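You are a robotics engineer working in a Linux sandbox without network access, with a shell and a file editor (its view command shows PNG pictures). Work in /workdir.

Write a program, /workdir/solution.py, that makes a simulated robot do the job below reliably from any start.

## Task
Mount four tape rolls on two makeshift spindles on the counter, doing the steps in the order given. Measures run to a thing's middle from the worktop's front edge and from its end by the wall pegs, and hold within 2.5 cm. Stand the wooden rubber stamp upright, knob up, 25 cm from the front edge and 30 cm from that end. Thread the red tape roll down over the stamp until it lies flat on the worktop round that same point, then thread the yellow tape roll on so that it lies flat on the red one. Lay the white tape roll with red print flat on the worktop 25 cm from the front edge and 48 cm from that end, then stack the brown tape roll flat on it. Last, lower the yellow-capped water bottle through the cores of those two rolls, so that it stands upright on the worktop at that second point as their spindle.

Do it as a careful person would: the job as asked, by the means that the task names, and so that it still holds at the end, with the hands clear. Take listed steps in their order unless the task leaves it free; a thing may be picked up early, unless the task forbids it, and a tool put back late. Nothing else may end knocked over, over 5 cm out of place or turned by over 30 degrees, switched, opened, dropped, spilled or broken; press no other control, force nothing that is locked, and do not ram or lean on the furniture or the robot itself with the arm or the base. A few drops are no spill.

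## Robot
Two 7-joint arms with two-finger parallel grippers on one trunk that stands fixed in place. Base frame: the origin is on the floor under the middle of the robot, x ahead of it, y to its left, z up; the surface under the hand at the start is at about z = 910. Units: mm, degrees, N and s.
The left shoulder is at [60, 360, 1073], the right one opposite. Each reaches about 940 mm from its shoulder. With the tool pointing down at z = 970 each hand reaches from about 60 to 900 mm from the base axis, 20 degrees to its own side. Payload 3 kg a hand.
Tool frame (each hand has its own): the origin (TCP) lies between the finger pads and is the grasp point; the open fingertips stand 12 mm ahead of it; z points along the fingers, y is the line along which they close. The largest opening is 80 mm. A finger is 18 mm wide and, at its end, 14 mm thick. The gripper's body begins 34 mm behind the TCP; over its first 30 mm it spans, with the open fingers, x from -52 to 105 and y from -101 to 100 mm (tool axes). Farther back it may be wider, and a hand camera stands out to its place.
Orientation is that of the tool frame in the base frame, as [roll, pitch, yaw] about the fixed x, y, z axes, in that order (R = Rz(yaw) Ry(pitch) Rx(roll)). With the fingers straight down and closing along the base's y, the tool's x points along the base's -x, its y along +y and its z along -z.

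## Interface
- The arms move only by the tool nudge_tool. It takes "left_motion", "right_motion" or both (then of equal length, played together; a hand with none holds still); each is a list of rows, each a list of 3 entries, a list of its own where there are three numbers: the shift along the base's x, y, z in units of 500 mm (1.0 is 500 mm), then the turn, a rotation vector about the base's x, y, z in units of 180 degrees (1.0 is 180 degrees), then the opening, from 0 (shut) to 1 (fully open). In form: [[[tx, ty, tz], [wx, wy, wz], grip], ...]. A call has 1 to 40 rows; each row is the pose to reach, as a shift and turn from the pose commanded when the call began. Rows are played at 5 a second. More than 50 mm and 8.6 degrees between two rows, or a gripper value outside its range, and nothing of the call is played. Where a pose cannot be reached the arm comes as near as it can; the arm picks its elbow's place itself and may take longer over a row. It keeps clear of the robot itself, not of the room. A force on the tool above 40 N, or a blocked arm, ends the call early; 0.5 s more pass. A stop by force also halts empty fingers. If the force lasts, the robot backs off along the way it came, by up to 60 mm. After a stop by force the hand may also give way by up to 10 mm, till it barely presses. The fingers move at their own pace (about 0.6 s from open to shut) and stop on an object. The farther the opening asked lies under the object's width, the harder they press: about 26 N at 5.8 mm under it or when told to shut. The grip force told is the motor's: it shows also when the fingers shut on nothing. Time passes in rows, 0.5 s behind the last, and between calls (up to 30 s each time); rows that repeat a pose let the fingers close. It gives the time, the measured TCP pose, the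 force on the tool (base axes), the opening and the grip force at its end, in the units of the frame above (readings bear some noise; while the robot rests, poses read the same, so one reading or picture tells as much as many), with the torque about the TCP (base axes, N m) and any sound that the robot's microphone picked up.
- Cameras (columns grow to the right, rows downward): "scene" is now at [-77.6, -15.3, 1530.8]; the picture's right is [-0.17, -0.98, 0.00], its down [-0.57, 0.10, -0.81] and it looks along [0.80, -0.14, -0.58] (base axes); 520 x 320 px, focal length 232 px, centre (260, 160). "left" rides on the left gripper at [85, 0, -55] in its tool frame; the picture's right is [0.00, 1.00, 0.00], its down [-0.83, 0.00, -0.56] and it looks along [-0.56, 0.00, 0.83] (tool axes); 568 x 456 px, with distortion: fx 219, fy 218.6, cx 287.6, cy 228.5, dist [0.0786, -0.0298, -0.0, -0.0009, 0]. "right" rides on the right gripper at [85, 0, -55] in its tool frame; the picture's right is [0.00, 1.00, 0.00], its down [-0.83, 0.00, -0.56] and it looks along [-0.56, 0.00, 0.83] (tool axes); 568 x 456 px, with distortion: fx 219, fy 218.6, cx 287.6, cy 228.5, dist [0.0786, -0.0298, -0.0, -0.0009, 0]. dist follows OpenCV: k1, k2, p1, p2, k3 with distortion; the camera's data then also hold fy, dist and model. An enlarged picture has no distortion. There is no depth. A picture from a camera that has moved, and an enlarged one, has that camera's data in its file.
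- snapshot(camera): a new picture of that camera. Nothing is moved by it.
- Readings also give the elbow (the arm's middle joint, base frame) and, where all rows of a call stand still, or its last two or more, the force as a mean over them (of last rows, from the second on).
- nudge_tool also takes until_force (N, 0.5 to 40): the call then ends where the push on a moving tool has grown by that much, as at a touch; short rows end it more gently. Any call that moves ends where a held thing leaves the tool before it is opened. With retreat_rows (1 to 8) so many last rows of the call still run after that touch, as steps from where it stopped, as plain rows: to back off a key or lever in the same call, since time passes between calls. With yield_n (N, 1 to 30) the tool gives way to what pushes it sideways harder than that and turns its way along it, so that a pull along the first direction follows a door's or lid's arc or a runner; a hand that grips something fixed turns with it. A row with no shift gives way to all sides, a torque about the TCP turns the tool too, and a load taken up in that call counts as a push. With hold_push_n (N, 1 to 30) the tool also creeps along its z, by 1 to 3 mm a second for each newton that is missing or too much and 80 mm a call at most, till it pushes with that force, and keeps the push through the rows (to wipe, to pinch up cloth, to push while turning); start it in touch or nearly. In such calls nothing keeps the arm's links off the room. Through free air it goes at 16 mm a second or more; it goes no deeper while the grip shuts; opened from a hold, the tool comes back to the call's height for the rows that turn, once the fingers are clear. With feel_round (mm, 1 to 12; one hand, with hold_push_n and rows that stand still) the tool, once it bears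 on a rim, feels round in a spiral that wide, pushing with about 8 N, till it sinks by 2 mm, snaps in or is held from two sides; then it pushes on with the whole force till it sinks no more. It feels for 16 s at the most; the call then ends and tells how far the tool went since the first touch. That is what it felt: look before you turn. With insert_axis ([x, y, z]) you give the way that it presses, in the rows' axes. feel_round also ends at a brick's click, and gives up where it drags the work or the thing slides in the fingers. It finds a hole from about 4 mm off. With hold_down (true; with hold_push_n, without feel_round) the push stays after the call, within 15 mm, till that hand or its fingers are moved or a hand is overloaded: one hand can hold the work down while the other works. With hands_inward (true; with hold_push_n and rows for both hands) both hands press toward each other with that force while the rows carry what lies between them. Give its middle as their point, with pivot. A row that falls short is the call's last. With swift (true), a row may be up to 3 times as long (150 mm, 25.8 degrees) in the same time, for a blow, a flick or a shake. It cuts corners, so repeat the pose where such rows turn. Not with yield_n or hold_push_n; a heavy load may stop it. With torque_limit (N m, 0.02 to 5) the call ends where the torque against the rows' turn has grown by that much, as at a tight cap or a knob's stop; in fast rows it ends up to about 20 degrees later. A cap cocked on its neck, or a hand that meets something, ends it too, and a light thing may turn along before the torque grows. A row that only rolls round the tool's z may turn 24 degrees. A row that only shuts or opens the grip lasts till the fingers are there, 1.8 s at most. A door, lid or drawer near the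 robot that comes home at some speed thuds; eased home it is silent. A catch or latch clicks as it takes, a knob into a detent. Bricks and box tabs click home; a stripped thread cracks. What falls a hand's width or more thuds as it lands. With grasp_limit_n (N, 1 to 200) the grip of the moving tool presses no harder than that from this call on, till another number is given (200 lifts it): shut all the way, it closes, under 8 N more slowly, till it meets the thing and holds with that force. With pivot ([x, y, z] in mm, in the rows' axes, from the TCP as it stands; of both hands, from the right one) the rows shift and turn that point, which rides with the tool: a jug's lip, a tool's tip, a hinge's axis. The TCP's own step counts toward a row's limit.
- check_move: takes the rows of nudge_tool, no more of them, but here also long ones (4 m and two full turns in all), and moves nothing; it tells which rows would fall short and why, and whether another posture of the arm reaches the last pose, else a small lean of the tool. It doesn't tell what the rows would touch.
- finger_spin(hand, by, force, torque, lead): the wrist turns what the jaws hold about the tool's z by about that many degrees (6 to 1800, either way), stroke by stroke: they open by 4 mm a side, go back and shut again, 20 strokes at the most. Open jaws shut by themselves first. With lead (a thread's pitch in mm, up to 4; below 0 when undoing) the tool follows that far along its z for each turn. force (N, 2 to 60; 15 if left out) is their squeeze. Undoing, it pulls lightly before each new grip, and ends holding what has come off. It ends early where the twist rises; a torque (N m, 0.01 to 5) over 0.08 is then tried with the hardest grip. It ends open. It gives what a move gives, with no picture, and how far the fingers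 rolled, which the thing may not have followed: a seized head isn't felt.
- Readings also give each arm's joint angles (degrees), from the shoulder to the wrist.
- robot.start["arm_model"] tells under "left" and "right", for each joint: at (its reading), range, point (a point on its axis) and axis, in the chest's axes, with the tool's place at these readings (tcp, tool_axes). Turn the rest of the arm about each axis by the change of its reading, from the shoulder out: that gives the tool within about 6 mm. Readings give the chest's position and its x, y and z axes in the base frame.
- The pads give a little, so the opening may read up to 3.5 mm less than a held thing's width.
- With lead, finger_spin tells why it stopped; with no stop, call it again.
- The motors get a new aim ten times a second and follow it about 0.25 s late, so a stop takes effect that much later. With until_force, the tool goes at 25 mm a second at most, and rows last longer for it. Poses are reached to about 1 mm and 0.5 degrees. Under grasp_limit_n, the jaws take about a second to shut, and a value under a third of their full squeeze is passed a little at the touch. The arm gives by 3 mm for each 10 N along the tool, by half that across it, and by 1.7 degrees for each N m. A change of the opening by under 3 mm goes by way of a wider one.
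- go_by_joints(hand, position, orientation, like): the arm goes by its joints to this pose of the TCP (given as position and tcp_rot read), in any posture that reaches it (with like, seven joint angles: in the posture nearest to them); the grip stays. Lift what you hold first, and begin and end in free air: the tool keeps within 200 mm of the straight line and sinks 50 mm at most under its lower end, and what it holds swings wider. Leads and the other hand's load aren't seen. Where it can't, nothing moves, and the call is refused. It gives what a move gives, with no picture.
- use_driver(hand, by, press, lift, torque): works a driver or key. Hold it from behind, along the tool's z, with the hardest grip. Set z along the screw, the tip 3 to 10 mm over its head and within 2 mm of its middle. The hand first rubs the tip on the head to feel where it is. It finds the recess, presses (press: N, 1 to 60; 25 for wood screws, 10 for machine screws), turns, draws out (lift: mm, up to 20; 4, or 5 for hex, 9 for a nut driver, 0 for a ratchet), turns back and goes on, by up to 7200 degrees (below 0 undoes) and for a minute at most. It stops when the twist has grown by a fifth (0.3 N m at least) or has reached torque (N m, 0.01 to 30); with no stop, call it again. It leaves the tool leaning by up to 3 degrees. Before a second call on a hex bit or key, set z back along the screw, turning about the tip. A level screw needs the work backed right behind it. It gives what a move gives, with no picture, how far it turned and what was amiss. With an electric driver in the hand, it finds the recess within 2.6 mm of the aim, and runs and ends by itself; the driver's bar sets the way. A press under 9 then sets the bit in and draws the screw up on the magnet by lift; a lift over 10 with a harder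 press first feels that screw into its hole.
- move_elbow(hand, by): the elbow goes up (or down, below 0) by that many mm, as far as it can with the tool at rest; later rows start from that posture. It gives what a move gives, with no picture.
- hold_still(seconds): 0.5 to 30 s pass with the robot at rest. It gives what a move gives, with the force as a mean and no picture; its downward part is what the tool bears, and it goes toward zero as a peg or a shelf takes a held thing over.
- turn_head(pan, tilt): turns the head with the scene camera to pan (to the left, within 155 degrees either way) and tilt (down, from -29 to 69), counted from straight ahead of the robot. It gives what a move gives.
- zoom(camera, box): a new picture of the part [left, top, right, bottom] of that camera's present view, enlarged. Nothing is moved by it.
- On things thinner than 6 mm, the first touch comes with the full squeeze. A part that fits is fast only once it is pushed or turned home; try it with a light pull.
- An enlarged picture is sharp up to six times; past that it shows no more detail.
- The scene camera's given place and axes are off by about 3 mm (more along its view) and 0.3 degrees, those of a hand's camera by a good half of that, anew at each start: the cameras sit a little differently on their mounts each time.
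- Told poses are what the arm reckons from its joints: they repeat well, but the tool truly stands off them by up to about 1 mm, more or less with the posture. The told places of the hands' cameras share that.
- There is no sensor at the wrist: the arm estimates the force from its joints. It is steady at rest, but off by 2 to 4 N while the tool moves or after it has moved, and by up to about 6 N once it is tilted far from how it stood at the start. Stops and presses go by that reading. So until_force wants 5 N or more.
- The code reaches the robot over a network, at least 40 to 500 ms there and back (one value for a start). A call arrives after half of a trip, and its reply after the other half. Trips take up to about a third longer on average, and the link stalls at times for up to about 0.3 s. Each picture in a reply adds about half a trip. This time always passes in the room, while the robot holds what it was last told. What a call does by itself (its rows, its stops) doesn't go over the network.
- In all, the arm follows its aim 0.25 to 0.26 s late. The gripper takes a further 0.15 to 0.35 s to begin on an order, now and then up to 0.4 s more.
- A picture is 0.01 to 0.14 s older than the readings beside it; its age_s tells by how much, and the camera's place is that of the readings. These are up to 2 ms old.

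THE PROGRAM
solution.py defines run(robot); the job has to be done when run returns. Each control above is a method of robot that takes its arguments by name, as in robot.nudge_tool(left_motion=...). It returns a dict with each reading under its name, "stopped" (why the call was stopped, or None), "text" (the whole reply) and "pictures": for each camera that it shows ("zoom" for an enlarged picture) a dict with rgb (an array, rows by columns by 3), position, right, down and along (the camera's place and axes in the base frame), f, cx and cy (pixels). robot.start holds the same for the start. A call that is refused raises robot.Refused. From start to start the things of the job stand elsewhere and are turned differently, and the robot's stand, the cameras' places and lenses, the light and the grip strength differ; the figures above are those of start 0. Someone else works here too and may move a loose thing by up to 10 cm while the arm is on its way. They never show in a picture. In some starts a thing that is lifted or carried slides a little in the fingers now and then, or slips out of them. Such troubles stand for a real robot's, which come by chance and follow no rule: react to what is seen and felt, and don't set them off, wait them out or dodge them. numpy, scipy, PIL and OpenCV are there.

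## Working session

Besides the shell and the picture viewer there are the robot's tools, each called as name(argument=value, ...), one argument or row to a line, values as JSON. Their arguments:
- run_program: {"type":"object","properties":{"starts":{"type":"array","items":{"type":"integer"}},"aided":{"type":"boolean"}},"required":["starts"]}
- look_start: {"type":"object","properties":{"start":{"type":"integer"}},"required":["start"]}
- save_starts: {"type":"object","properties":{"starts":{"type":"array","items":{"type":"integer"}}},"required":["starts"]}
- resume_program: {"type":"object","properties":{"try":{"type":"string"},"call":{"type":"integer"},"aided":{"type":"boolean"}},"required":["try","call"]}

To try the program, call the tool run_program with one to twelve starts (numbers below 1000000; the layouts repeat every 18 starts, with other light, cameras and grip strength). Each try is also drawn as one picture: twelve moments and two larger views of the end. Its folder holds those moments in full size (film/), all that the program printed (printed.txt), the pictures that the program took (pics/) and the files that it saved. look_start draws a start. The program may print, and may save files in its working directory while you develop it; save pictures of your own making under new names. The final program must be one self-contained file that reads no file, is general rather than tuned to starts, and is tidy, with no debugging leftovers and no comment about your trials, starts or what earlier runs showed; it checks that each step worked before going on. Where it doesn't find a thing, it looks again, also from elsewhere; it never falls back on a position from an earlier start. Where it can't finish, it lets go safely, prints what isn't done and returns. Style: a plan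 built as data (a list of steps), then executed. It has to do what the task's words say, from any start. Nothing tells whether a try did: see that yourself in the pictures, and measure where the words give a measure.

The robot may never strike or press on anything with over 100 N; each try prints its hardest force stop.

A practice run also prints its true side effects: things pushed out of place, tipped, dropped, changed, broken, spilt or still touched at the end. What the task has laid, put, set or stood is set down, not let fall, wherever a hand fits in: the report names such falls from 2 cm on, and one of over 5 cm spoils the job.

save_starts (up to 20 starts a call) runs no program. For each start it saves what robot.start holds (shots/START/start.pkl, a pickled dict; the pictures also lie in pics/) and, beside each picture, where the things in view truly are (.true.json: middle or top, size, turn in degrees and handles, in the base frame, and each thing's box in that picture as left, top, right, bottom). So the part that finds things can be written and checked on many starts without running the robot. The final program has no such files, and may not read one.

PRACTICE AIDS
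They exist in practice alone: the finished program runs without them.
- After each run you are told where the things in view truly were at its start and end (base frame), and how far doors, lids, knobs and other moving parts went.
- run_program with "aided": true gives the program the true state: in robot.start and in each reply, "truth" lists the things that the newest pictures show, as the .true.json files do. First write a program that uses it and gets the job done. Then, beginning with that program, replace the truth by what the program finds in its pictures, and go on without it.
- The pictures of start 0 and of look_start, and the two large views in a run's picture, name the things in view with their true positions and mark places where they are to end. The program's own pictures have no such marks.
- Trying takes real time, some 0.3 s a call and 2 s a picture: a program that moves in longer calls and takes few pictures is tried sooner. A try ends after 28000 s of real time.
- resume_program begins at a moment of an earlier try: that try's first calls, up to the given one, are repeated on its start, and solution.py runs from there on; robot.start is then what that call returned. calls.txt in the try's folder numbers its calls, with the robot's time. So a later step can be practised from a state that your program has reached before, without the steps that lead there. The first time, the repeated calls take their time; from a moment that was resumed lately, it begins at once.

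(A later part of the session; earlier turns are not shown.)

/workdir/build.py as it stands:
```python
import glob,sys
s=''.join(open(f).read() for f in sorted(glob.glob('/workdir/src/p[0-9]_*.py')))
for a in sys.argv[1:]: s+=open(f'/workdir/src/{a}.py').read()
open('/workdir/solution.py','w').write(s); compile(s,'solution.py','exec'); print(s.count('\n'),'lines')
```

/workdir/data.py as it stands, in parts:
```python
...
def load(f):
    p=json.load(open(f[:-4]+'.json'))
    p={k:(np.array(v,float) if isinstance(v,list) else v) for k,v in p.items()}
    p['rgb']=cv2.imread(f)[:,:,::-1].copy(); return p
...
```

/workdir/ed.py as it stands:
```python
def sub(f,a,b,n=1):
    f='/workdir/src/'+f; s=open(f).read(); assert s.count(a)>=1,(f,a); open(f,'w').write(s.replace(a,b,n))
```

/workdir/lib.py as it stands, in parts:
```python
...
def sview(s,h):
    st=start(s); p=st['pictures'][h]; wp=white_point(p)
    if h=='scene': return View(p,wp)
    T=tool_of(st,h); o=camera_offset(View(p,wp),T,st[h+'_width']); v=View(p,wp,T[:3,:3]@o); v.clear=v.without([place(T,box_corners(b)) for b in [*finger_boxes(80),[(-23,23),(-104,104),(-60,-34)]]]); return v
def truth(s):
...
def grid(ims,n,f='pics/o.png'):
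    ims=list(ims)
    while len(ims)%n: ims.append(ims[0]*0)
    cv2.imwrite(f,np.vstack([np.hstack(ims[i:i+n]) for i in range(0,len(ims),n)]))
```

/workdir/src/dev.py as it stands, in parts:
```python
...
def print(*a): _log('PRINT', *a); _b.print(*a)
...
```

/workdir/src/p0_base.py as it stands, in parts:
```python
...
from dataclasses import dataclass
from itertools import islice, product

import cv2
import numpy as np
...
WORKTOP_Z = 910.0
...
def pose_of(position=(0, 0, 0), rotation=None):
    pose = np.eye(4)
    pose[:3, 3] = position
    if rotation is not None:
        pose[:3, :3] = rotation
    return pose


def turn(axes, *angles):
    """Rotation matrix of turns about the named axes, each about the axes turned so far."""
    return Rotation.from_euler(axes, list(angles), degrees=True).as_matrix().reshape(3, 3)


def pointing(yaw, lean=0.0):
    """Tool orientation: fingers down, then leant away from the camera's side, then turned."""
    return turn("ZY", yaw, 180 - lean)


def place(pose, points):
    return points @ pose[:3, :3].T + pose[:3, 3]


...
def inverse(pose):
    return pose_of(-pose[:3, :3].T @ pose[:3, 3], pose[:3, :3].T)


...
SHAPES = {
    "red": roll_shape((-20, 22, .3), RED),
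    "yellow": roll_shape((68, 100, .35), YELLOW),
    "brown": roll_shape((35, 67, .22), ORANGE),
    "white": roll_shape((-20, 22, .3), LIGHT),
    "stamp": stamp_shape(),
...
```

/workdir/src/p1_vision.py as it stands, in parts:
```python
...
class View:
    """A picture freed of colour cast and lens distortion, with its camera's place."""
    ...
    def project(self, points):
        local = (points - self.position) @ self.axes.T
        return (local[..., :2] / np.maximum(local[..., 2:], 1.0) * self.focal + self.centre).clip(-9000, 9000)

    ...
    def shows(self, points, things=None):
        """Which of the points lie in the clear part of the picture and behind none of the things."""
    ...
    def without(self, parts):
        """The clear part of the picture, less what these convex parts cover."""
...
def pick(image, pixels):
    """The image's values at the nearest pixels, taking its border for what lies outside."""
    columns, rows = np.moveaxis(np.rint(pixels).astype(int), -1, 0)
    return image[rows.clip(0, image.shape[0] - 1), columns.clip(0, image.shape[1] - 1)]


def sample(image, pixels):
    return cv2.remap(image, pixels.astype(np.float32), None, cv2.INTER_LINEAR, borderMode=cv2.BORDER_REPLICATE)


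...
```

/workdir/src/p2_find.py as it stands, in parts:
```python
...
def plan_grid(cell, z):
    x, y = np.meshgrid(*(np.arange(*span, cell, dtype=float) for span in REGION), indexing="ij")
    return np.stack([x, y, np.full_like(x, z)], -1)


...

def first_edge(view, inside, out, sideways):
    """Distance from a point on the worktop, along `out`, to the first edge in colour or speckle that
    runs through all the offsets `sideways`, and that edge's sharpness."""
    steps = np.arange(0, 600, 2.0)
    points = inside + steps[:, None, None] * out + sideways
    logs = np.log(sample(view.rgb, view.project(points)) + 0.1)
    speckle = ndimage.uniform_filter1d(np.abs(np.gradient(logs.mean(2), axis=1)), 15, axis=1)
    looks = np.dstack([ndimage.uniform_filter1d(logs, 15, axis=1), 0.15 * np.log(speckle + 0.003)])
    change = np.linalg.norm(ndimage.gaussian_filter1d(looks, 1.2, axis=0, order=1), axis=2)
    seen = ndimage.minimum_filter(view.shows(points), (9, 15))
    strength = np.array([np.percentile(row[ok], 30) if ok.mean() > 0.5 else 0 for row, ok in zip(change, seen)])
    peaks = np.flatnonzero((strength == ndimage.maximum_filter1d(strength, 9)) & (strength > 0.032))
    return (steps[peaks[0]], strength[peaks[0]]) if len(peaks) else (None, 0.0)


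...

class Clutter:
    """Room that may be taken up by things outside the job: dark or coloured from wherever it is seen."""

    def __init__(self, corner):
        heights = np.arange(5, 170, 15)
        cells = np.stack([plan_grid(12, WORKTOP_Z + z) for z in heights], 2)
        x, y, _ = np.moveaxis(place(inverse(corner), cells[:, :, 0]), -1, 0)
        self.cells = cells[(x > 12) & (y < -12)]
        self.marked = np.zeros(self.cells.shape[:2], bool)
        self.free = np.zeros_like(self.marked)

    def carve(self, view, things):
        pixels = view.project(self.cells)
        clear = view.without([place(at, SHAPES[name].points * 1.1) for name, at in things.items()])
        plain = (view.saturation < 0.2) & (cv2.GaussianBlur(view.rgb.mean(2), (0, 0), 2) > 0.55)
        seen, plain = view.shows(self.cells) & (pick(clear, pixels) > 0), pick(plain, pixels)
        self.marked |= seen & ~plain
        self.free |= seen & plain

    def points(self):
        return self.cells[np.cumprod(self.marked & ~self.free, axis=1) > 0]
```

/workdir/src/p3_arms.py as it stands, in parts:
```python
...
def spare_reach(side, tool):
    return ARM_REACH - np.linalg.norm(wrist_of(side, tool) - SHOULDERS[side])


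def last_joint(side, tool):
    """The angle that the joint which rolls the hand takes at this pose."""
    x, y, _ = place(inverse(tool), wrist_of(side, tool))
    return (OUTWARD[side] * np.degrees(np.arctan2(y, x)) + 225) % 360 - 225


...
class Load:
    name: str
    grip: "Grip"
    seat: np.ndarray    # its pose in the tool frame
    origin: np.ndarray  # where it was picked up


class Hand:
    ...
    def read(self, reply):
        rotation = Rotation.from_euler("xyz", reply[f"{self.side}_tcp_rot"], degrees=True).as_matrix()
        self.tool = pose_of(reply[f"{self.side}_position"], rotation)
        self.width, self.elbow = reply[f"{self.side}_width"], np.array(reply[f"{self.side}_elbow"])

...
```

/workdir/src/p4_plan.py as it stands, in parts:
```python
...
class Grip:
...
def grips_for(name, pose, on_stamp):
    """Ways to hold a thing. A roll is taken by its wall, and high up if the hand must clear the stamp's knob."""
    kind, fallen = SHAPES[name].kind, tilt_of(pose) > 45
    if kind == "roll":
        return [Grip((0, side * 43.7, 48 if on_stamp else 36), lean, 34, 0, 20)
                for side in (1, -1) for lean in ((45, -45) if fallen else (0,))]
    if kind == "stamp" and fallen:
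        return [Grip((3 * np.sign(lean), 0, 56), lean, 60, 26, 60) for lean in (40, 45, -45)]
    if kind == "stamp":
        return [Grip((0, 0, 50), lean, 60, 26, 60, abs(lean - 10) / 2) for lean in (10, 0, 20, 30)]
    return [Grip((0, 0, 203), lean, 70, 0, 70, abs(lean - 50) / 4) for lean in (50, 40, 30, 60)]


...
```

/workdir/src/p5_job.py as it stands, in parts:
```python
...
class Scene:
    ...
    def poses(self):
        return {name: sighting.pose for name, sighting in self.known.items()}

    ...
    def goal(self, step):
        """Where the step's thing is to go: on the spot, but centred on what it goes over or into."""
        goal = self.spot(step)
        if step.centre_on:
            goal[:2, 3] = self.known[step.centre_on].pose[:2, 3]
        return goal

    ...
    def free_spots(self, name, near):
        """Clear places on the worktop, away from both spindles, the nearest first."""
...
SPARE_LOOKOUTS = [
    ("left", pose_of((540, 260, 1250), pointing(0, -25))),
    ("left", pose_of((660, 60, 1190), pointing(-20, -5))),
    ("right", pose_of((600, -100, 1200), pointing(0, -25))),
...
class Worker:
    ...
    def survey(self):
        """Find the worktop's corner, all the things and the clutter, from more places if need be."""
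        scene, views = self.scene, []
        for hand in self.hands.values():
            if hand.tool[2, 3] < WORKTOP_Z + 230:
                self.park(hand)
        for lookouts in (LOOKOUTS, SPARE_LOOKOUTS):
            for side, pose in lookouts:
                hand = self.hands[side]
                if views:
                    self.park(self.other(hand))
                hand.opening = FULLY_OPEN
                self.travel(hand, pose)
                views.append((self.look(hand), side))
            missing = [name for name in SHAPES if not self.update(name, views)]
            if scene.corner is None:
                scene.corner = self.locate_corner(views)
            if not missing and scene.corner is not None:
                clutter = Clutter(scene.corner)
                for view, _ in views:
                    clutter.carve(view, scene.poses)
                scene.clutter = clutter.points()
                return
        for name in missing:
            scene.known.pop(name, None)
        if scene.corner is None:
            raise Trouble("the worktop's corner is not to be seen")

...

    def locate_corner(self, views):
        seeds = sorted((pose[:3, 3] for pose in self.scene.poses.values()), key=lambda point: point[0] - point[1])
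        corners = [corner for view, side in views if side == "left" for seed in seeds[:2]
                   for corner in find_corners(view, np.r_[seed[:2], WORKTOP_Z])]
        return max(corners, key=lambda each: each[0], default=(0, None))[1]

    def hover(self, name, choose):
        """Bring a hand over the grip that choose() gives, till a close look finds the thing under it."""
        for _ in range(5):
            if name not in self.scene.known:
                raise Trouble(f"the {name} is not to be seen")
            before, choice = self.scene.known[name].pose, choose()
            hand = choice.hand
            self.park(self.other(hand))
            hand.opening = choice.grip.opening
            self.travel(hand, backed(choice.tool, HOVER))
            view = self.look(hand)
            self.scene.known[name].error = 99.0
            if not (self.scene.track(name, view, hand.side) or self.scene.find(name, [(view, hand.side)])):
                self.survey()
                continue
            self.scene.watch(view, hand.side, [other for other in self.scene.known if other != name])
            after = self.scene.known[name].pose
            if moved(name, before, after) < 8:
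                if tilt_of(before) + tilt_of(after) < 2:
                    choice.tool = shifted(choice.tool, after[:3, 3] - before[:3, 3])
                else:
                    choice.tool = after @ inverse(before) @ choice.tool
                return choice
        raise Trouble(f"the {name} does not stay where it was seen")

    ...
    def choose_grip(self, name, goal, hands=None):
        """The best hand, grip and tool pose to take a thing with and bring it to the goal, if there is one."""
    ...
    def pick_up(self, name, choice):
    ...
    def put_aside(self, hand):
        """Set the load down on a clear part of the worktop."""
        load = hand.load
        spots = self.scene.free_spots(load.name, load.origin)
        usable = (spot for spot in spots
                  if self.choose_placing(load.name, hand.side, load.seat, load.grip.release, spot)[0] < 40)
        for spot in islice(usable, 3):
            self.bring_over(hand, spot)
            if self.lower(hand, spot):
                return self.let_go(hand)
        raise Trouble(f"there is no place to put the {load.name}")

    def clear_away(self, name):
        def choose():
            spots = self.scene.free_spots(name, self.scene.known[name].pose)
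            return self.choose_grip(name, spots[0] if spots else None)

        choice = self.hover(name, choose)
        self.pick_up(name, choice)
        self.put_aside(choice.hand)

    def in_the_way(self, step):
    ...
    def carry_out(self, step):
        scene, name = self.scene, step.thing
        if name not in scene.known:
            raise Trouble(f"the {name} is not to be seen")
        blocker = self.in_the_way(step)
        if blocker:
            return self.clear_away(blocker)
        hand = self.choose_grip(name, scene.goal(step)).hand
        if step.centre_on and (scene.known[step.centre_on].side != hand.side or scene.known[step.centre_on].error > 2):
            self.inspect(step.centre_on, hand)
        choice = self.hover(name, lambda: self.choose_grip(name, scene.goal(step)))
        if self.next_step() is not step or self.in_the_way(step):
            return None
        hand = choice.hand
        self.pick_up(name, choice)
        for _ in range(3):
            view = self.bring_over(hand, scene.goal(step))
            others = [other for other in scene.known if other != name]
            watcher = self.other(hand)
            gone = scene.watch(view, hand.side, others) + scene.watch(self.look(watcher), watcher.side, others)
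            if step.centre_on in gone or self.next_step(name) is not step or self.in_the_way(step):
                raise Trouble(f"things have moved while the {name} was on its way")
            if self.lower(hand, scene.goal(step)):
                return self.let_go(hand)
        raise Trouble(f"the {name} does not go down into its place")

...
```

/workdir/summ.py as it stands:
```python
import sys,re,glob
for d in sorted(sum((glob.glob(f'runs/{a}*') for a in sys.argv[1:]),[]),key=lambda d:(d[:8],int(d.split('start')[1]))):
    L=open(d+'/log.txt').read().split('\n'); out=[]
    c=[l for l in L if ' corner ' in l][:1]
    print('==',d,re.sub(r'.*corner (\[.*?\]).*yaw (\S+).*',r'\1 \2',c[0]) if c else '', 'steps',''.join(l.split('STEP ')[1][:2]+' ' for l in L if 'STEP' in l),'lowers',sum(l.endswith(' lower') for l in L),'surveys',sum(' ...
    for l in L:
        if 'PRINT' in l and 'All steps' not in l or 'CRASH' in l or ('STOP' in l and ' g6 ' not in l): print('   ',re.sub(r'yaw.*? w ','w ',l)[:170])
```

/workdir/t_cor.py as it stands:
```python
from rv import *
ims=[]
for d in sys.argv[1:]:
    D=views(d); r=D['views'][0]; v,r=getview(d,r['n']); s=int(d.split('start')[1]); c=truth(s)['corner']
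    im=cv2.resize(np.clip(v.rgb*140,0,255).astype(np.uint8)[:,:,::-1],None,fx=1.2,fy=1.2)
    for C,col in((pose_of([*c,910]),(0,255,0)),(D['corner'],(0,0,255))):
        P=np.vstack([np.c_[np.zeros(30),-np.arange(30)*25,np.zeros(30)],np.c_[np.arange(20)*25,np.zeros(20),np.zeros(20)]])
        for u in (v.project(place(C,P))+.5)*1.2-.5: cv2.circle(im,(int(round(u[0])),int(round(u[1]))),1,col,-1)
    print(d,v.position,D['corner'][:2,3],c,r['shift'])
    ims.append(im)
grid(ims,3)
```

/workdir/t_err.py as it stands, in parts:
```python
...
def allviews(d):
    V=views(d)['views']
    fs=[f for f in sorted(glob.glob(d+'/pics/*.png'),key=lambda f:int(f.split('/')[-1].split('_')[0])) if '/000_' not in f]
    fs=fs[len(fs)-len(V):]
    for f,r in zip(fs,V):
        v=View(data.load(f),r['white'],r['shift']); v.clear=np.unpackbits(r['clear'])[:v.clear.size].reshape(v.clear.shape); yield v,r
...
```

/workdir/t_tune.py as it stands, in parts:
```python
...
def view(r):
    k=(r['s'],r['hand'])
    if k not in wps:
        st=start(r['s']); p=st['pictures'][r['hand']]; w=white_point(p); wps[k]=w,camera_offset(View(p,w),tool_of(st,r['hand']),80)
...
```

```bash
cd /workdir && python3 summ.py 014 | cut -c1-200; sed -i "s#for d in \['runs/013_start11','runs/012_start4','runs/012_start3'\]#for d in sys.argv[1:]#" t_cor.py && python3 t_cor.py runs/014_start13 runs/014_start15 runs/014_start16
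```

```text
== runs/014_start13 [520.7 522.5 910. ] 1.0 steps st re re ye wh br br br br  lowers 5 surveys 4 missed []
     97  145.7 PRINT Trouble: no hand can get at the brown.
    110  168.7 PRINT Trouble: no hand can get at the brown.
    120  184.6 PRINT Trouble: no hand can get at the brown.
    130  200.2 PRINT Trouble: no hand can get at the brown.
    130  200.2 PRINT Not done: stack the brown roll on the white one; lower the bottle through both cores.
== runs/014_start14 [481.5 349.9 910. ] -0.5 steps st re ye wh br bo  lowers 6 surveys 2 missed []
== runs/014_start15 [471.3 397.8 910. ] 1.0 steps st re ye wh br bo  lowers 6 surveys 2 missed []
== runs/014_start16 [477.7 400.2 910. ] 0.0 steps st re ye wh br bo  lowers 6 surveys 2 missed []
== runs/014_start17 [479.  299.3 910. ] 0.0 steps st re ye wh br bo  lowers 6 surveys 2 missed []
== runs/014_start18 [478.8 349.7 910. ] 0.0 steps st re ye wh br bo  lowers 6 surveys 2 missed []
== runs/014_start19 [529.4 298.  910. ] 0.0 steps st re ye wh br bo  lowers 6 surveys 2 missed []
== runs/014_start20 [478.6 350.2 910. ] 0.0 steps st re ye wh br bo  lowers 6 surveys 2 missed []
runs/014_start13 [ 548.55  189.09 1274.56] [520.66 522.49] [530. 400.] [-0.35 -1.61  3.36]
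runs/014_start15 [ 547.72  189.95 1272.85] [471.28 397.8 ] [480. 400.] [-0.78  1.35  1.35]
runs/014_start16 [ 548.49  191.43 1271.56] [477.73 400.19] [480. 400.] [-0.71  1.23  0.56]
```

View /workdir/pics/o.png

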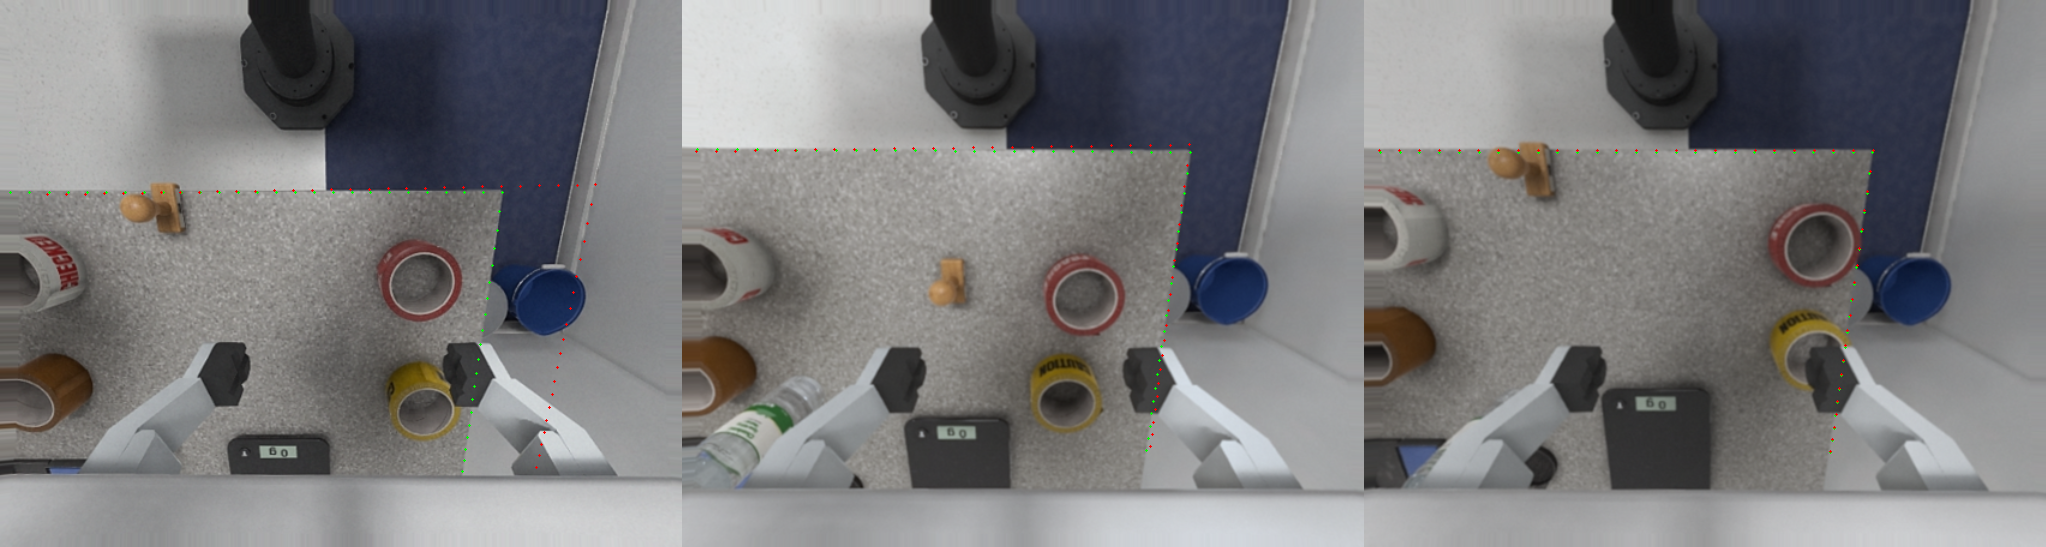

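```bash
cd /workdir && cat > t_spk.py <<'E'
from t_err import *
from itertools import islice
cache=[]
for d in sorted(glob.glob('runs/01[1234]*')):
    s=int(d.split('start')[1]); V=list(islice(allviews(d),6)); cache.append((d,truth(s),[(v,r['side']) for v,r in V[:2]]))
pickle.dump([(d,T,[(v.__dict__,s) for v,s in V]) for d,T,V in cache],open('corner.pkl','wb'))
ims=[]
for d,T,V in cache:
    v=V[0][0]; c=T['corner']; L=np.log(v.rgb.mean(2)+.1); band=np.abs(cv2.GaussianBlur(L,(0,0),1)-cv2.GaussianBlur(L,(0,0),2.2))
    def med(x0,x1,y0,y1):
        P=np.stack(np.meshgrid(np.arange(x0,x1,3.)+c[0],np.arange(y0,y1,3.)+c[1],[910.]),-1).reshape(-1,3); P=P[v.shows(P)]; return np.median(pick(band,v.project(P)))*1e3
    print(d,'in %.1f %.1f %.1f | out front %.1f end %.1f'%(med(10,40,-400,0),med(10,300,-40,-10),med(100,300,-400,-100),med(-40,-10,-400,0),med(10,300,10,40)))
    S=cv2.medianBlur(np.clip(band*1e4,0,255).astype(np.uint8),13); ims.append(cv2.resize(cv2.applyColorMap(np.clip(S*2.,0,255).astype(np.uint8),cv2.COLORMAP_JET),None,fx=.5,fy=.5))
grid(ims[:21],7)
E
python3 t_spk.py
```

```text
runs/011_start0 in 10.0 10.2 11.5 | out front 4.4 end 5.2
runs/012_start1 in 13.0 12.7 15.8 | out front 4.1 end 7.7
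runs/012_start2 in 11.4 11.9 15.7 | out front 4.3 end 5.0
runs/012_start3 in 12.8 13.5 16.8 | out front 4.2 end 6.4
runs/012_start4 in 11.0 11.3 12.6 | out front 5.4 end 5.8
runs/012_start5 in 10.8 11.4 13.1 | out front 4.5 end 6.6
runs/012_start6 in 11.2 11.8 14.3 | out front 5.0 end 7.5
runs/013_start10 in 11.6 11.7 13.4 | out front 5.0 end 5.6
runs/013_start11 in 11.0 11.7 16.6 | out front 4.8 end 4.4
runs/013_start12 in 11.1 11.8 14.0 | out front 6.0 end 6.6
runs/013_start7 in 11.1 11.7 16.0 | out front 4.4 end 5.1
runs/013_start8 in 9.6 9.2 11.6 | out front 2.4 end 4.2
runs/013_start9 in 11.8 14.4 14.7 | out front 6.0 end 6.4
runs/014_start13 in 13.7 13.8 14.2 | out front 4.5 end 10.7
runs/014_start14 in 11.8 12.9 16.5 | out front 5.1 end 5.4
runs/014_start15 in 10.1 10.2 12.5 | out front 4.7 end 7.2
runs/014_start16 in 9.4 15.3 10.3 | out front 4.3 end 7.3
runs/014_start17 in 9.8 13.1 11.6 | out front 4.4 end 6.7
runs/014_start18 in 12.7 13.3 14.8 | out front 5.9 end 6.4
runs/014_start19 in 13.0 11.6 15.6 | out front 3.9 end 6.7
runs/014_start20 in 12.2 13.2 17.2 | out front 6.4 end 6.9
```

View /workdir/pics/o.png

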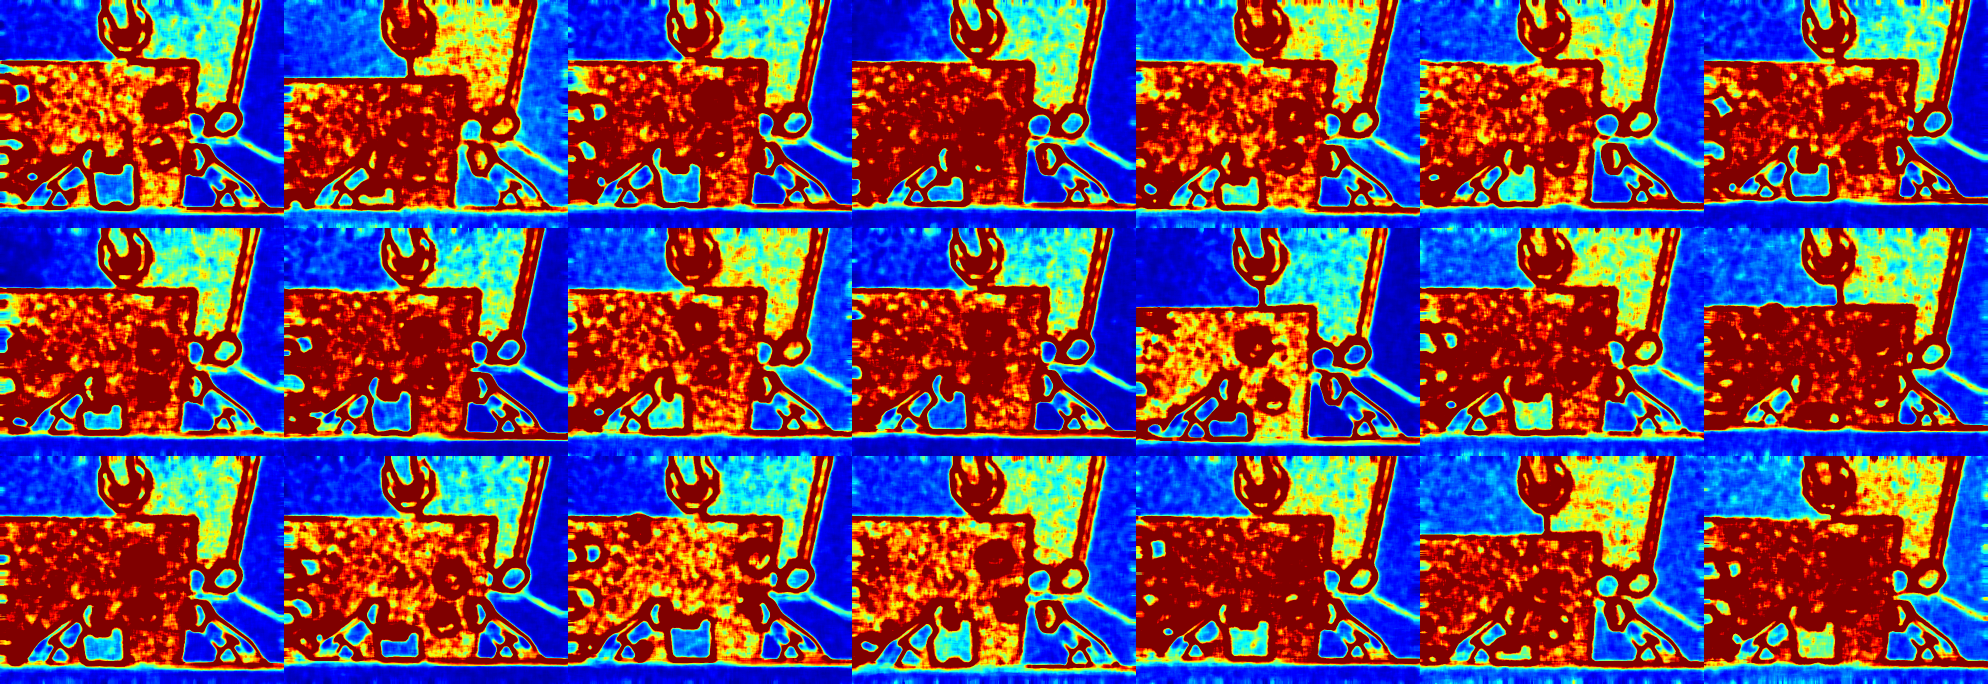

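```bash
cd /workdir && python3 - <<'E'
from ed import sub
s=open('src/p2_find.py').read()
a=s.index('def first_edge'); b=s.index('class Clutter')
s=s[:a]+'''def bare_grey(view, things):
    """Where a picture is light and grey, and where neither the robot nor one of the things is in the way."""
    grey = (view.saturation < 0.2) & (cv2.GaussianBlur(view.rgb.mean(2), (0, 0), 2) > 0.55)
    return grey, view.without([place(at, SHAPES[name].points * 1.1) for name, at in things.items()]) > 0


def sharpest_line(view, clear, frame, across, along):
    """The offset, near a frame's origin, of the sharpest edge that runs from there, and its sharpness."""
    offsets = np.arange(-30.0, 31.0)
    pixels = view.project(place(frame, offsets[:, None, None] * across + np.arange(15, 480, 3)[:, None] * along))
    logs = ndimage.uniform_filter1d(np.log(sample(view.rgb, pixels) + 0.1), 9, axis=1)
    change = np.linalg.norm(ndimage.gaussian_filter1d(logs, 2, axis=0, order=1), axis=2)
    sharpness = (np.sqrt(change) * ndimage.minimum_filter(pick(clear, pixels), 9)).mean(1)
    return offsets[sharpness.argmax()], sharpness.max()


def find_corner(view, things):
    """Frame at the worktop's front corner by the wall pegs (on the robot's left), with x pointing to the
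    back. The worktop is told by its grey speckle. None unless the picture shows the corner from above."""
    grey, clear = bare_grey(view, things)
    logs = np.log(view.rgb.mean(2) + 0.1)
    speckle = np.abs(cv2.GaussianBlur(logs, (0, 0), 1) - cv2.GaussianBlur(logs, (0, 0), 2.2))
    speckled = cv2.blur((speckle > 0.0065).astype(np.float32), (13, 13)) > 0.5
    votes = np.where(grey & speckled, 1, -1) * clear

    def quadrant(yaw):
        points = plan_grid(5, WORKTOP_Z) @ turn("Z", yaw).T
        totals = pick(votes, view.project(points))[::-1].cumsum(0)[::-1].cumsum(1)
        return totals.max(), pose_of(points.reshape(-1, 3)[totals.argmax()], turn("Z", yaw))

    def edges(yaw):
        frame, (back, left, _) = rough @ pose_of(rotation=turn("Z", yaw)), np.eye(3)
        front, sharp_front = sharpest_line(view, clear, frame, back, -left)
        end, sharp_end = sharpest_line(view, clear, frame, left, back)
        return sharp_front + sharp_end, frame @ pose_of((front, end, 0))

    def vote(xs, ys):
        points = place(corner, np.array(list(product(range(*xs, 4), range(*ys, 4), [0]))))
        return pick(votes, view.project(points)).mean()

    rough = max(map(quadrant, range(-12, 13)), key=itemgetter(0))[1]
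    corner = max(map(edges, np.arange(-3, 3.1, 0.2)), key=itemgetter(0))[1]
    x, y, _ = place(inverse(corner), view.position)
    inside = min(vote((10, 50), (-400, -10)), vote((10, 200), (-50, -10)))
    outside = max(vote((-60, -20), (-400, 0)), vote((-60, 120), (20, 60)))
    return corner if x > -20 > y and inside > 0.2 and outside < -0.4 else None


'''+s[b:]
open('src/p2_find.py','w').write(s)
sub('p2_find.py','''        clear = view.without([place(at, SHAPES[name].points * 1.1) for name, at in things.items()])
        plain = (view.saturation < 0.2) & (cv2.GaussianBlur(view.rgb.mean(2), (0, 0), 2) > 0.55)
        seen, plain = view.shows(self.cells) & (pick(clear, pixels) > 0), pick(plain, pixels)
        self.marked |= seen & ~plain
        self.free |= seen & plain
''','''        grey, clear = (pick(mask, pixels) for mask in bare_grey(view, things))
        seen = view.shows(self.cells) & clear
        self.marked |= seen & ~grey
        self.free |= seen & grey
''')
sub('p0_base.py','from itertools import islice, product\n','from itertools import islice, product\nfrom operator import itemgetter\n')
s=open('src/p5_job.py').read()
a=s.index('    def locate_corner'); b=s.index('    def hover')
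s=s[:a]+s[b:]
s=s.replace('''            if scene.corner is None:
                scene.corner = self.locate_corner(views)
''','''            for view, _ in views:
                if scene.corner is None:
                    scene.corner = find_corner(view, scene.poses)
''')
s=s.replace('key=lambda each: each[0]','key=itemgetter(0)')
open('src/p5_job.py','w').write(s)
s=open('src/p4_plan.py').read().replace('key=lambda each: each[0]','key=itemgetter(0)'); open('src/p4_plan.py','w').write(s)
E
cat > t_cor2.py <<'E'
from lib import *
def mk(D):
    v=View.__new__(View); v.__dict__=D; return v
def rep(C,c): return 'None' if C is None else '%s %s %.1f'%((C[:2,3]-c).round(0),(place(C,np.array([250,-480,0]))[:2]-c-[250,-480]).round(0),np.degrees(C[1,0]))
for d,T,V in pickle.load(open('corner.pkl','rb')):
    c=T.pop('corner'); t=time.process_time()
    print(d,[rep(find_corner(mk(v),T),c) for v,s in V],round(time.process_time()-t,1))
o=[]
for s in range(38):
    T=truth(s); c=T.pop('corner')
    for h in('left','right'):
        C=find_corner(sview(s,h),T)
        if C is not None: o.append((s,h,rep(C,c)))
print(o)
E
python3 t_cor2.py
```

```text
runs/011_start0 ['[-2. -0.] [-3. -1.] -0.2', 'None'] 0.2
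runs/012_start1 ['[-1. -1.] [-1. -1.] 0.0', 'None'] 0.2
runs/012_start2 ['[-3. -0.] [-1.  1.] 0.2', 'None'] 0.2
runs/012_start3 ['[-2.  1.] [-5. -1.] -0.4', 'None'] 0.2
runs/012_start4 ['[-1.  0.] [-3. -1.] -0.2', 'None'] 0.2
runs/012_start5 ['[-1. -2.] [-1. -2.] 0.0', 'None'] 0.2
runs/012_start6 ['[-2.  1.] [-2.  1.] 0.0', 'None'] 0.2
runs/013_start10 ['[-2. -1.] [-4. -2.] -0.2', 'None'] 0.2
runs/013_start11 ['[-2. -1.] [-4. -2.] -0.2', 'None'] 0.2
runs/013_start12 ['[-3. -1.] [-3. -1.] 0.0', 'None'] 0.2
runs/013_start7 ['[-3. -0.] [-3. -0.] 0.0', 'None'] 0.2
runs/013_start8 ['[-2. -1.] [-0.  0.] 0.2', 'None'] 0.2
runs/013_start9 ['[-2. -1.] [-3. -2.] -0.2', 'None'] 0.2
runs/014_start13 ['[-3.  1.] [-3.  1.] 0.0', 'None'] 0.2
runs/014_start14 ['[-2. -0.] [-3. -1.] -0.2', 'None'] 0.2
runs/014_start15 ['[-3. -0.] [-1.  1.] 0.2', 'None'] 0.2
runs/014_start16 ['None', 'None'] 0.2
runs/014_start17 ['[-2. -1.] [-2. -1.] 0.0', 'None'] 0.2
runs/014_start18 ['[-2.  1.] [-3. -0.] -0.2', 'None'] 0.2
runs/014_start19 ['[-1. -1.] [-1. -1.] 0.0', 'None'] 0.2
runs/014_start20 ['[-2. -1.] [-0. -0.] 0.2', 'None'] 0.2
[(0, 'left', '[-4. -0.] [-7. -2.] -0.4'), (1, 'left', '[-2. -1.] [-2. -1.] 0.0'), (5, 'left', '[-4. -0.] [-7. -2.] -0.4'), (7, 'left', '[-4.  0.] [-6. -0.] -0.2'), (9, 'left', '[-2. -0.] [-3. -1.] -0.2'), (12, 'left', '[-6. -0.] [-6. -0.] 0.0'), (14, 'left', '[-2.  1.] [-5. -1.] -0.4'), (17, 'left', '[-2. -0.] [-1.  1.] 0.2'), (22, 'left', '[-3. -2.] [-1. -1.] 0.2'), (23, 'left', '[-3. -0.] [-3. -0.] 0.0'), (25, 'left', '[-4. -0.] [-6. -1.] -0.2'), (27, 'left', '[-1.  2.] [-6. -1.] -0.6'), (30, 'left', '[-3.  0.] [-6. -1.] -0.4'), (32, 'left', '[-4.  1.] [-4.  1.] 0.0')]
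```

```bash
cd /workdir && python3 - <<'E'
from ed import sub
sub('p2_find.py','''    speckled = cv2.blur((speckle > 0.0065).astype(np.float32), (13, 13)) > 0.5
''','''    level = np.percentile(np.r_[speckle[grey & clear], 0], 75) * 0.5
    speckled = cv2.blur((speckle > level).astype(np.float32), (13, 13)) > 0.5
''')
sub('p2_find.py','''        return pick(votes, view.project(points)).mean()
''','''        cast = pick(votes, view.project(points))
        return cast.sum() / max(np.count_nonzero(cast), len(cast) / 4)
''')
E
cat > t_cor3.py <<'E'
import lib
from lib import *
src=open('src/p2_find.py').read(); a=src.index('def find_corner'); b=src.index('class Clutter')
exec(src[a:b].replace('return corner if x > -20 > y and inside > 0.2 and outside < -0.4 else None','return corner,inside,outside,level'),lib.__dict__)
rng=np.random.default_rng(0)
for blur,noise in((0,0),(1,0),(1.5,.01),(0,.03),(1,.03)):
    o=[]
    for d,T,V in pickle.load(open('corner.pkl','rb')):
        c=T.pop('corner'); v=View.__new__(View); v.__dict__=V[0][0]
        if blur: v.rgb=cv2.GaussianBlur(v.rgb,(0,0),blur)
        v.rgb=(v.rgb+rng.normal(0,noise+1e-9,v.rgb.shape[:2])[...,None]).astype(np.float32).clip(0)
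        C,i,u,l=lib.find_corner(v,T); o.append([np.abs(place(C,np.array([250,-480,0]))[:2]-c-[250,-480]).max(),i,u,l*1e3])
    print(blur,noise,'min',np.min(o,0),'max',np.max(o,0))
E
python3 t_cor3.py; python3 t_cor2.py | tail -1
```

```text
0 0 min [ 0.32 -0.01 -0.95  5.36] max [27.88  1.   -0.82  8.46]
1 0 min [ 0.34  0.   -0.93  3.95] max [26.88  0.99 -0.81  5.65]
1.5 0.01 min [ 0.67  0.19 -0.92  3.06] max [26.76  1.   -0.79  4.11]
0 0.03 min [ 0.31  0.06 -0.94  6.01] max [29.5   1.   -0.81  8.89]
1 0.03 min [ 0.31  0.21 -0.93  4.92] max [27.88  0.98 -0.8   6.46]
[(0, 'left', '[-5. -0.] [-8. -2.] -0.4'), (1, 'left', '[-2. -1.] [-2. -1.] 0.0'), (5, 'left', '[-4. -0.] [-7. -2.] -0.4'), (7, 'left', '[-4.  0.] [-6. -0.] -0.2'), (9, 'left', '[-2. -0.] [-3. -1.] -0.2'), (12, 'left', '[-5.  0.] [-7. -1.] -0.2'), (14, 'left', '[-2.  1.] [-5. -1.] -0.4'), (17, 'left', '[-3. -0.] [-2.  1.] 0.2'), (22, 'left', '[-3. -2.] [-1. -1.] 0.2'), (23, 'left', '[-3. -0.] [-3. -0.] 0.0'), (24, 'left', '[-2. -1.] [-2. -1.] 0.0'), (25, 'left', '[-4. -0.] [-6. -1.] -0.2'), (27, 'left', '[-1.  2.] [-6. -1.] -0.6'), (30, 'left', '[-3.  0.] [-6. -1.] -0.4'), (32, 'left', '[-4.  1.] [-4.  1.] 0.0'), (33, 'left', '[-1. -1.] [-4. -3.] -0.4')]
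```

```bash
cd /workdir && python3 - <<'E'
from ed import sub
sub('p2_find.py','''    change = np.linalg.norm(ndimage.gaussian_filter1d(logs, 2, axis=0, order=1), axis=2)
    sharpness = (np.sqrt(change) * ndimage.minimum_filter(pick(clear, pixels), 9)).mean(1)
''','''    change = np.sqrt(np.linalg.norm(ndimage.gaussian_filter1d(logs, 2, axis=0, order=1), axis=2))
    sharpness = ((change - np.percentile(change, 70)) * ndimage.minimum_filter(pick(clear, pixels), 5)).mean(1)
''')
sub('p2_find.py','inside > 0.2 and outside < -0.4','inside > 0.5 and outside < -0.5')
sub('p5_job.py','''    ("left", pose_of((540, 260, 1250), pointing(0, -25))),
''','''    ("left", pose_of((630, 290, 1170), pointing(0, -20))),
''')
E
sed -i 's/inside > 0.2 and outside < -0.4/inside > 0.5 and outside < -0.5/' t_cor3.py; python3 t_cor3.py; python3 t_cor2.py | tail -7; python3 -c "
from lib import *
for p in (pose_of((630, 290, 1170), pointing(0, -20)),): print(spare_reach('left',p),last_joint('left',p))"
```

```text
0 0 min [ 0.32  0.74 -0.95  5.36] max [ 4.68  1.   -0.82  8.46]
1 0 min [ 0.21  0.74 -0.93  3.95] max [ 5.36  0.99 -0.81  5.65]
1.5 0.01 min [ 0.67  0.69 -0.92  3.06] max [ 4.92  1.   -0.79  4.11]
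0 0.03 min [ 0.31  0.75 -0.94  6.01] max [ 4.6   1.   -0.81  8.89]
1 0.03 min [ 0.31  0.67 -0.93  4.92] max [ 4.87  0.98 -0.79  6.46]
runs/014_start15 ['[-3. -0.] [-1.  1.] 0.2', 'None'] 0.3
runs/014_start16 ['[-3. -0.] [-5. -1.] -0.2', 'None'] 0.3
runs/014_start17 ['[-2. -0.] [-2. -0.] 0.0', 'None'] 0.3
runs/014_start18 ['[-2.  1.] [-2.  1.] 0.0', 'None'] 0.3
runs/014_start19 ['[-1. -1.] [-1. -1.] 0.0', 'None'] 0.3
runs/014_start20 ['[-2. -1.] [-0. -0.] 0.2', 'None'] 0.3
[(0, 'left', '[-5. -0.] [-6. -1.] -0.2'), (1, 'left', '[-2. -1.] [-2. -1.] 0.0'), (5, 'left', '[-4. -0.] [-7. -2.] -0.4'), (7, 'left', '[-4.  0.] [-6. -0.] -0.2'), (9, 'left', '[-2. -1.] [-3. -2.] -0.2'), (12, 'left', '[-5.  0.] [-7. -1.] -0.2'), (14, 'left', '[-2.  1.] [-5. -1.] -0.4'), (17, 'left', '[-3. -0.] [-2.  1.] 0.2'), (22, 'left', '[-3. -2.] [-1. -1.] 0.2'), (23, 'left', '[-3. -0.] [-3. -0.] 0.0'), (24, 'left', '[-2. -1.] [-2. -1.] 0.0'), (25, 'left', '[-4. -0.] [-6. -1.] -0.2'), (27, 'left', '[-2. -0.] [-5. -2.] -0.4'), (30, 'left', '[-3.  0.] [-6. -1.] -0.4'), (32, 'left', '[-4.  1.] [-4.  1.] 0.0'), (33, 'left', '[-1. -1.] [-4. -3.] -0.4')]
65.72647097607182 7.9312635155477835
```

```bash
cd /workdir && awk '/STEP red/{f=1} /STEP yellow/{exit} f' runs/014_start13/log.txt | grep -v "(saw)\|saw [ywb]\|look" | cut -c1-170 | head -24; grep -h "grip " runs/01[234]*/log.txt | awk '{print $4,$5,$(NF-2)}' | sort -k1,1 -k3,3nr | awk '{if(c[$1]++<3)print}'; grep -h "held" runs/01[234]*/log.txt | awk '{for(i=1;i<=NF;i++) if($i=="sup") print $4,$(i+1)}' | sort -k1,1 -k2,2n | awk '{if(c[$1]++<4)printf "%s %s; ",$1,$2}'
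```

```text
 27   47.7 STEP red
 27   47.7  clear_away yellow
 27   47.7   grip yellow left (0, 43.7, 36) 0 cost 26.6 cpu 0.1
 28   50.0    mv l 6 [ 817.7  345.8 1015.9] yaw 22 lean 0 q7 22/23 rch 27 w 34.6 gf 0.0 F [0.5, 1.0, -1.9] g  
 29   50.0       saw stamp [777.2 228.4 910.1] t0.0 sup 0.77 seen 0.89 err 0.8 ERR [0.2 0.4 0.1] truetilt 0
 29   50.0  pick_up yellow
 30   51.4    mv l 2 [ 818.7  344.8 1000.6] yaw 22 lean 0 q7 22/23 rch 30 w 34.6 gf 0.1 F [0.7, 0.7, -1.0] g  
 31   54.4    mv l 7 [817.9 344.7 945. ] yaw 22 lean 0 q7 21/23 rch 38 w 34.6 gf 0.1 F [0.1, 0.5, -1.0] g8  
 32   56.0    mv l 3 [818.4 344.4 944.4] yaw 22 lean 0 q7 21/23 rch 37 w 13.4 gf 29.3 F [0.1, -0.3, -1.6] g  
 33   57.5    mv l 4 [817.9 344.5 977.1] yaw 21 lean 0 q7 22/23 rch 33 w 13.4 gf 29.1 F [-0.7, -0.9, -3.4] g  
 34   57.5       held yellow tcp in thing [ 2.8 43.8 34.6] [835.1 304.6 942. ] t0.7 sup 0.91 ERR [ 1.1 -0.8 -1. ] truetilt 0
 34   57.5  put_aside
 35   59.5    mv l 4 [816.3 415.4 976.4] yaw 15 lean 1 q7 9/11 rch 32 w 13.4 gf 28.9 F [-0.6, 0.3, -2.8] g  
 36   59.5       held yellow tcp in thing [ 6.3 43.6 34.1] [828.6 373.  942.4] t0.1 sup 0.92 ERR [ 0.6 -1.  -0.6] truetilt 1
 36   59.5  lower
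 37   60.8    mv l 2 [816.4 415.5 976.3] yaw 15 lean 1 q7 9/11 rch 32 w 13.4 gf 28.9 F [-0.8, 0.2, -2.8] g  
 38   62.5    mv l 4 [815.8 414.7 954.3] yaw 15 lean 1 q7 9/11 rch 36 w 13.4 gf 28.9 F [0.3, 1.3, -2.7] g7  
 39   64.6    mv l 8 [816.3 414.8 944.1] yaw 15 lean 0 q7 10/11 rch 37 w 13.4 gf 28.8 F [-1.1, -0.4, 2.3] g6 STOP stopped in row 7 (left hand): the force on the tool chan
 40   64.6       held yellow tcp in thing [ 7.1 43.4 34.6] [828.7 372.7 909.4] t0.3 sup 0.92 ERR [ 0.6 -1.4 -0.6] truetilt 0
 40   64.6  let_go
 41   66.9    mv l 3 [815.8 415.  944.1] yaw 15 lean 0 q7 10/11 rch 38 w 20.5 gf 0.1 F [-0.5, 0.0, -1.0] g  
 42   68.8    mv l 6 [ 815.8  415.3 1013.9] yaw 15 lean 0 q7 10/11 rch 26 w 20.5 gf 0.0 F [-0.2, 0.2, -0.4] g  
 43   68.8 STEP red
 43   68.8   grip red left (0, -43.7, 48) 0 cost 19.6 cpu 0.1
bottle right 29.6
bottle right 29.6
bottle right 29.5
brown right 26.4
brown right 26.4
brown right 26.4
red left 30.0
red left 30.0
red left 29.8
stamp left 27.1
stamp right 26.3
stamp right 26.3
white left 42.6
white left 42.6
white right 23.7
yellow left 40.8
yellow left 40.8
yellow left 40.2
bottle 0.75; bottle 0.75; bottle 0.77; bottle 0.77; brown 0.69; brown 0.70; brown 0.73; brown 0.75; red 0.80; red 0.80; red 0.82; red 0.82; stamp 0.55; stamp 0.60; stamp 0.60; stamp 0.63; white 0.79; white 0.82; white 0.83; white 0.85; yellow 0.78; yellow 0.78; yellow 0.79; yellow 0.81; 
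```

```bash
cd /workdir && python3 - <<'E'
from ed import sub
sub('p4_plan.py','''        return [Grip((0, side * 43.7, 48 if on_stamp else 36), lean, 34, 0, 20)
                for side in (1, -1) for lean in ((45, -45) if fallen else (0,))]
''','''        return [Grip((0, side * 43.7, 48 if on_stamp else 36), lean, 34, 0, 20, abs(lean))
                for side in (1, -1) for lean in ((45, -45) if fallen else (0, 25))]
''')
sub('p3_arms.py','''    seat: np.ndarray    # its pose in the tool frame
    origin: np.ndarray  # where it was picked up
''','''    seat: np.ndarray   # its pose in the tool frame
    haven: np.ndarray  # near where to put it down if it cannot go to its place
''')
sub('p5_job.py','load.origin','load.haven')
sub('p5_job.py','''    def clear_away(self, name):
        def choose():
            spots = self.scene.free_spots(name, self.scene.known[name].pose)
            return self.choose_grip(name, spots[0] if spots else None)

        choice = self.hover(name, choose)
        self.pick_up(name, choice)
        self.put_aside(choice.hand)
''','''    def clear_away(self, name, haven):
        """Move a thing to a clear part of the worktop, as near to the haven as the hand gets."""
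        choice = self.hover(name, lambda: self.choose_grip(name, None))
        self.pick_up(name, choice)
        choice.hand.load.haven = haven
        self.put_aside(choice.hand)
''')
sub('p5_job.py','''            return self.clear_away(blocker)
        hand = self.choose_grip(name, scene.goal(step)).hand
''','''            return self.clear_away(blocker, scene.poses[blocker])
        try:
            hand = self.choose_grip(name, scene.goal(step)).hand
        except Trouble:  # no hand manages both ends of the way, so go part of it
            return self.clear_away(name, scene.goal(step))
''')
E
python3 build.py dev
```

```text
1417 lines
```

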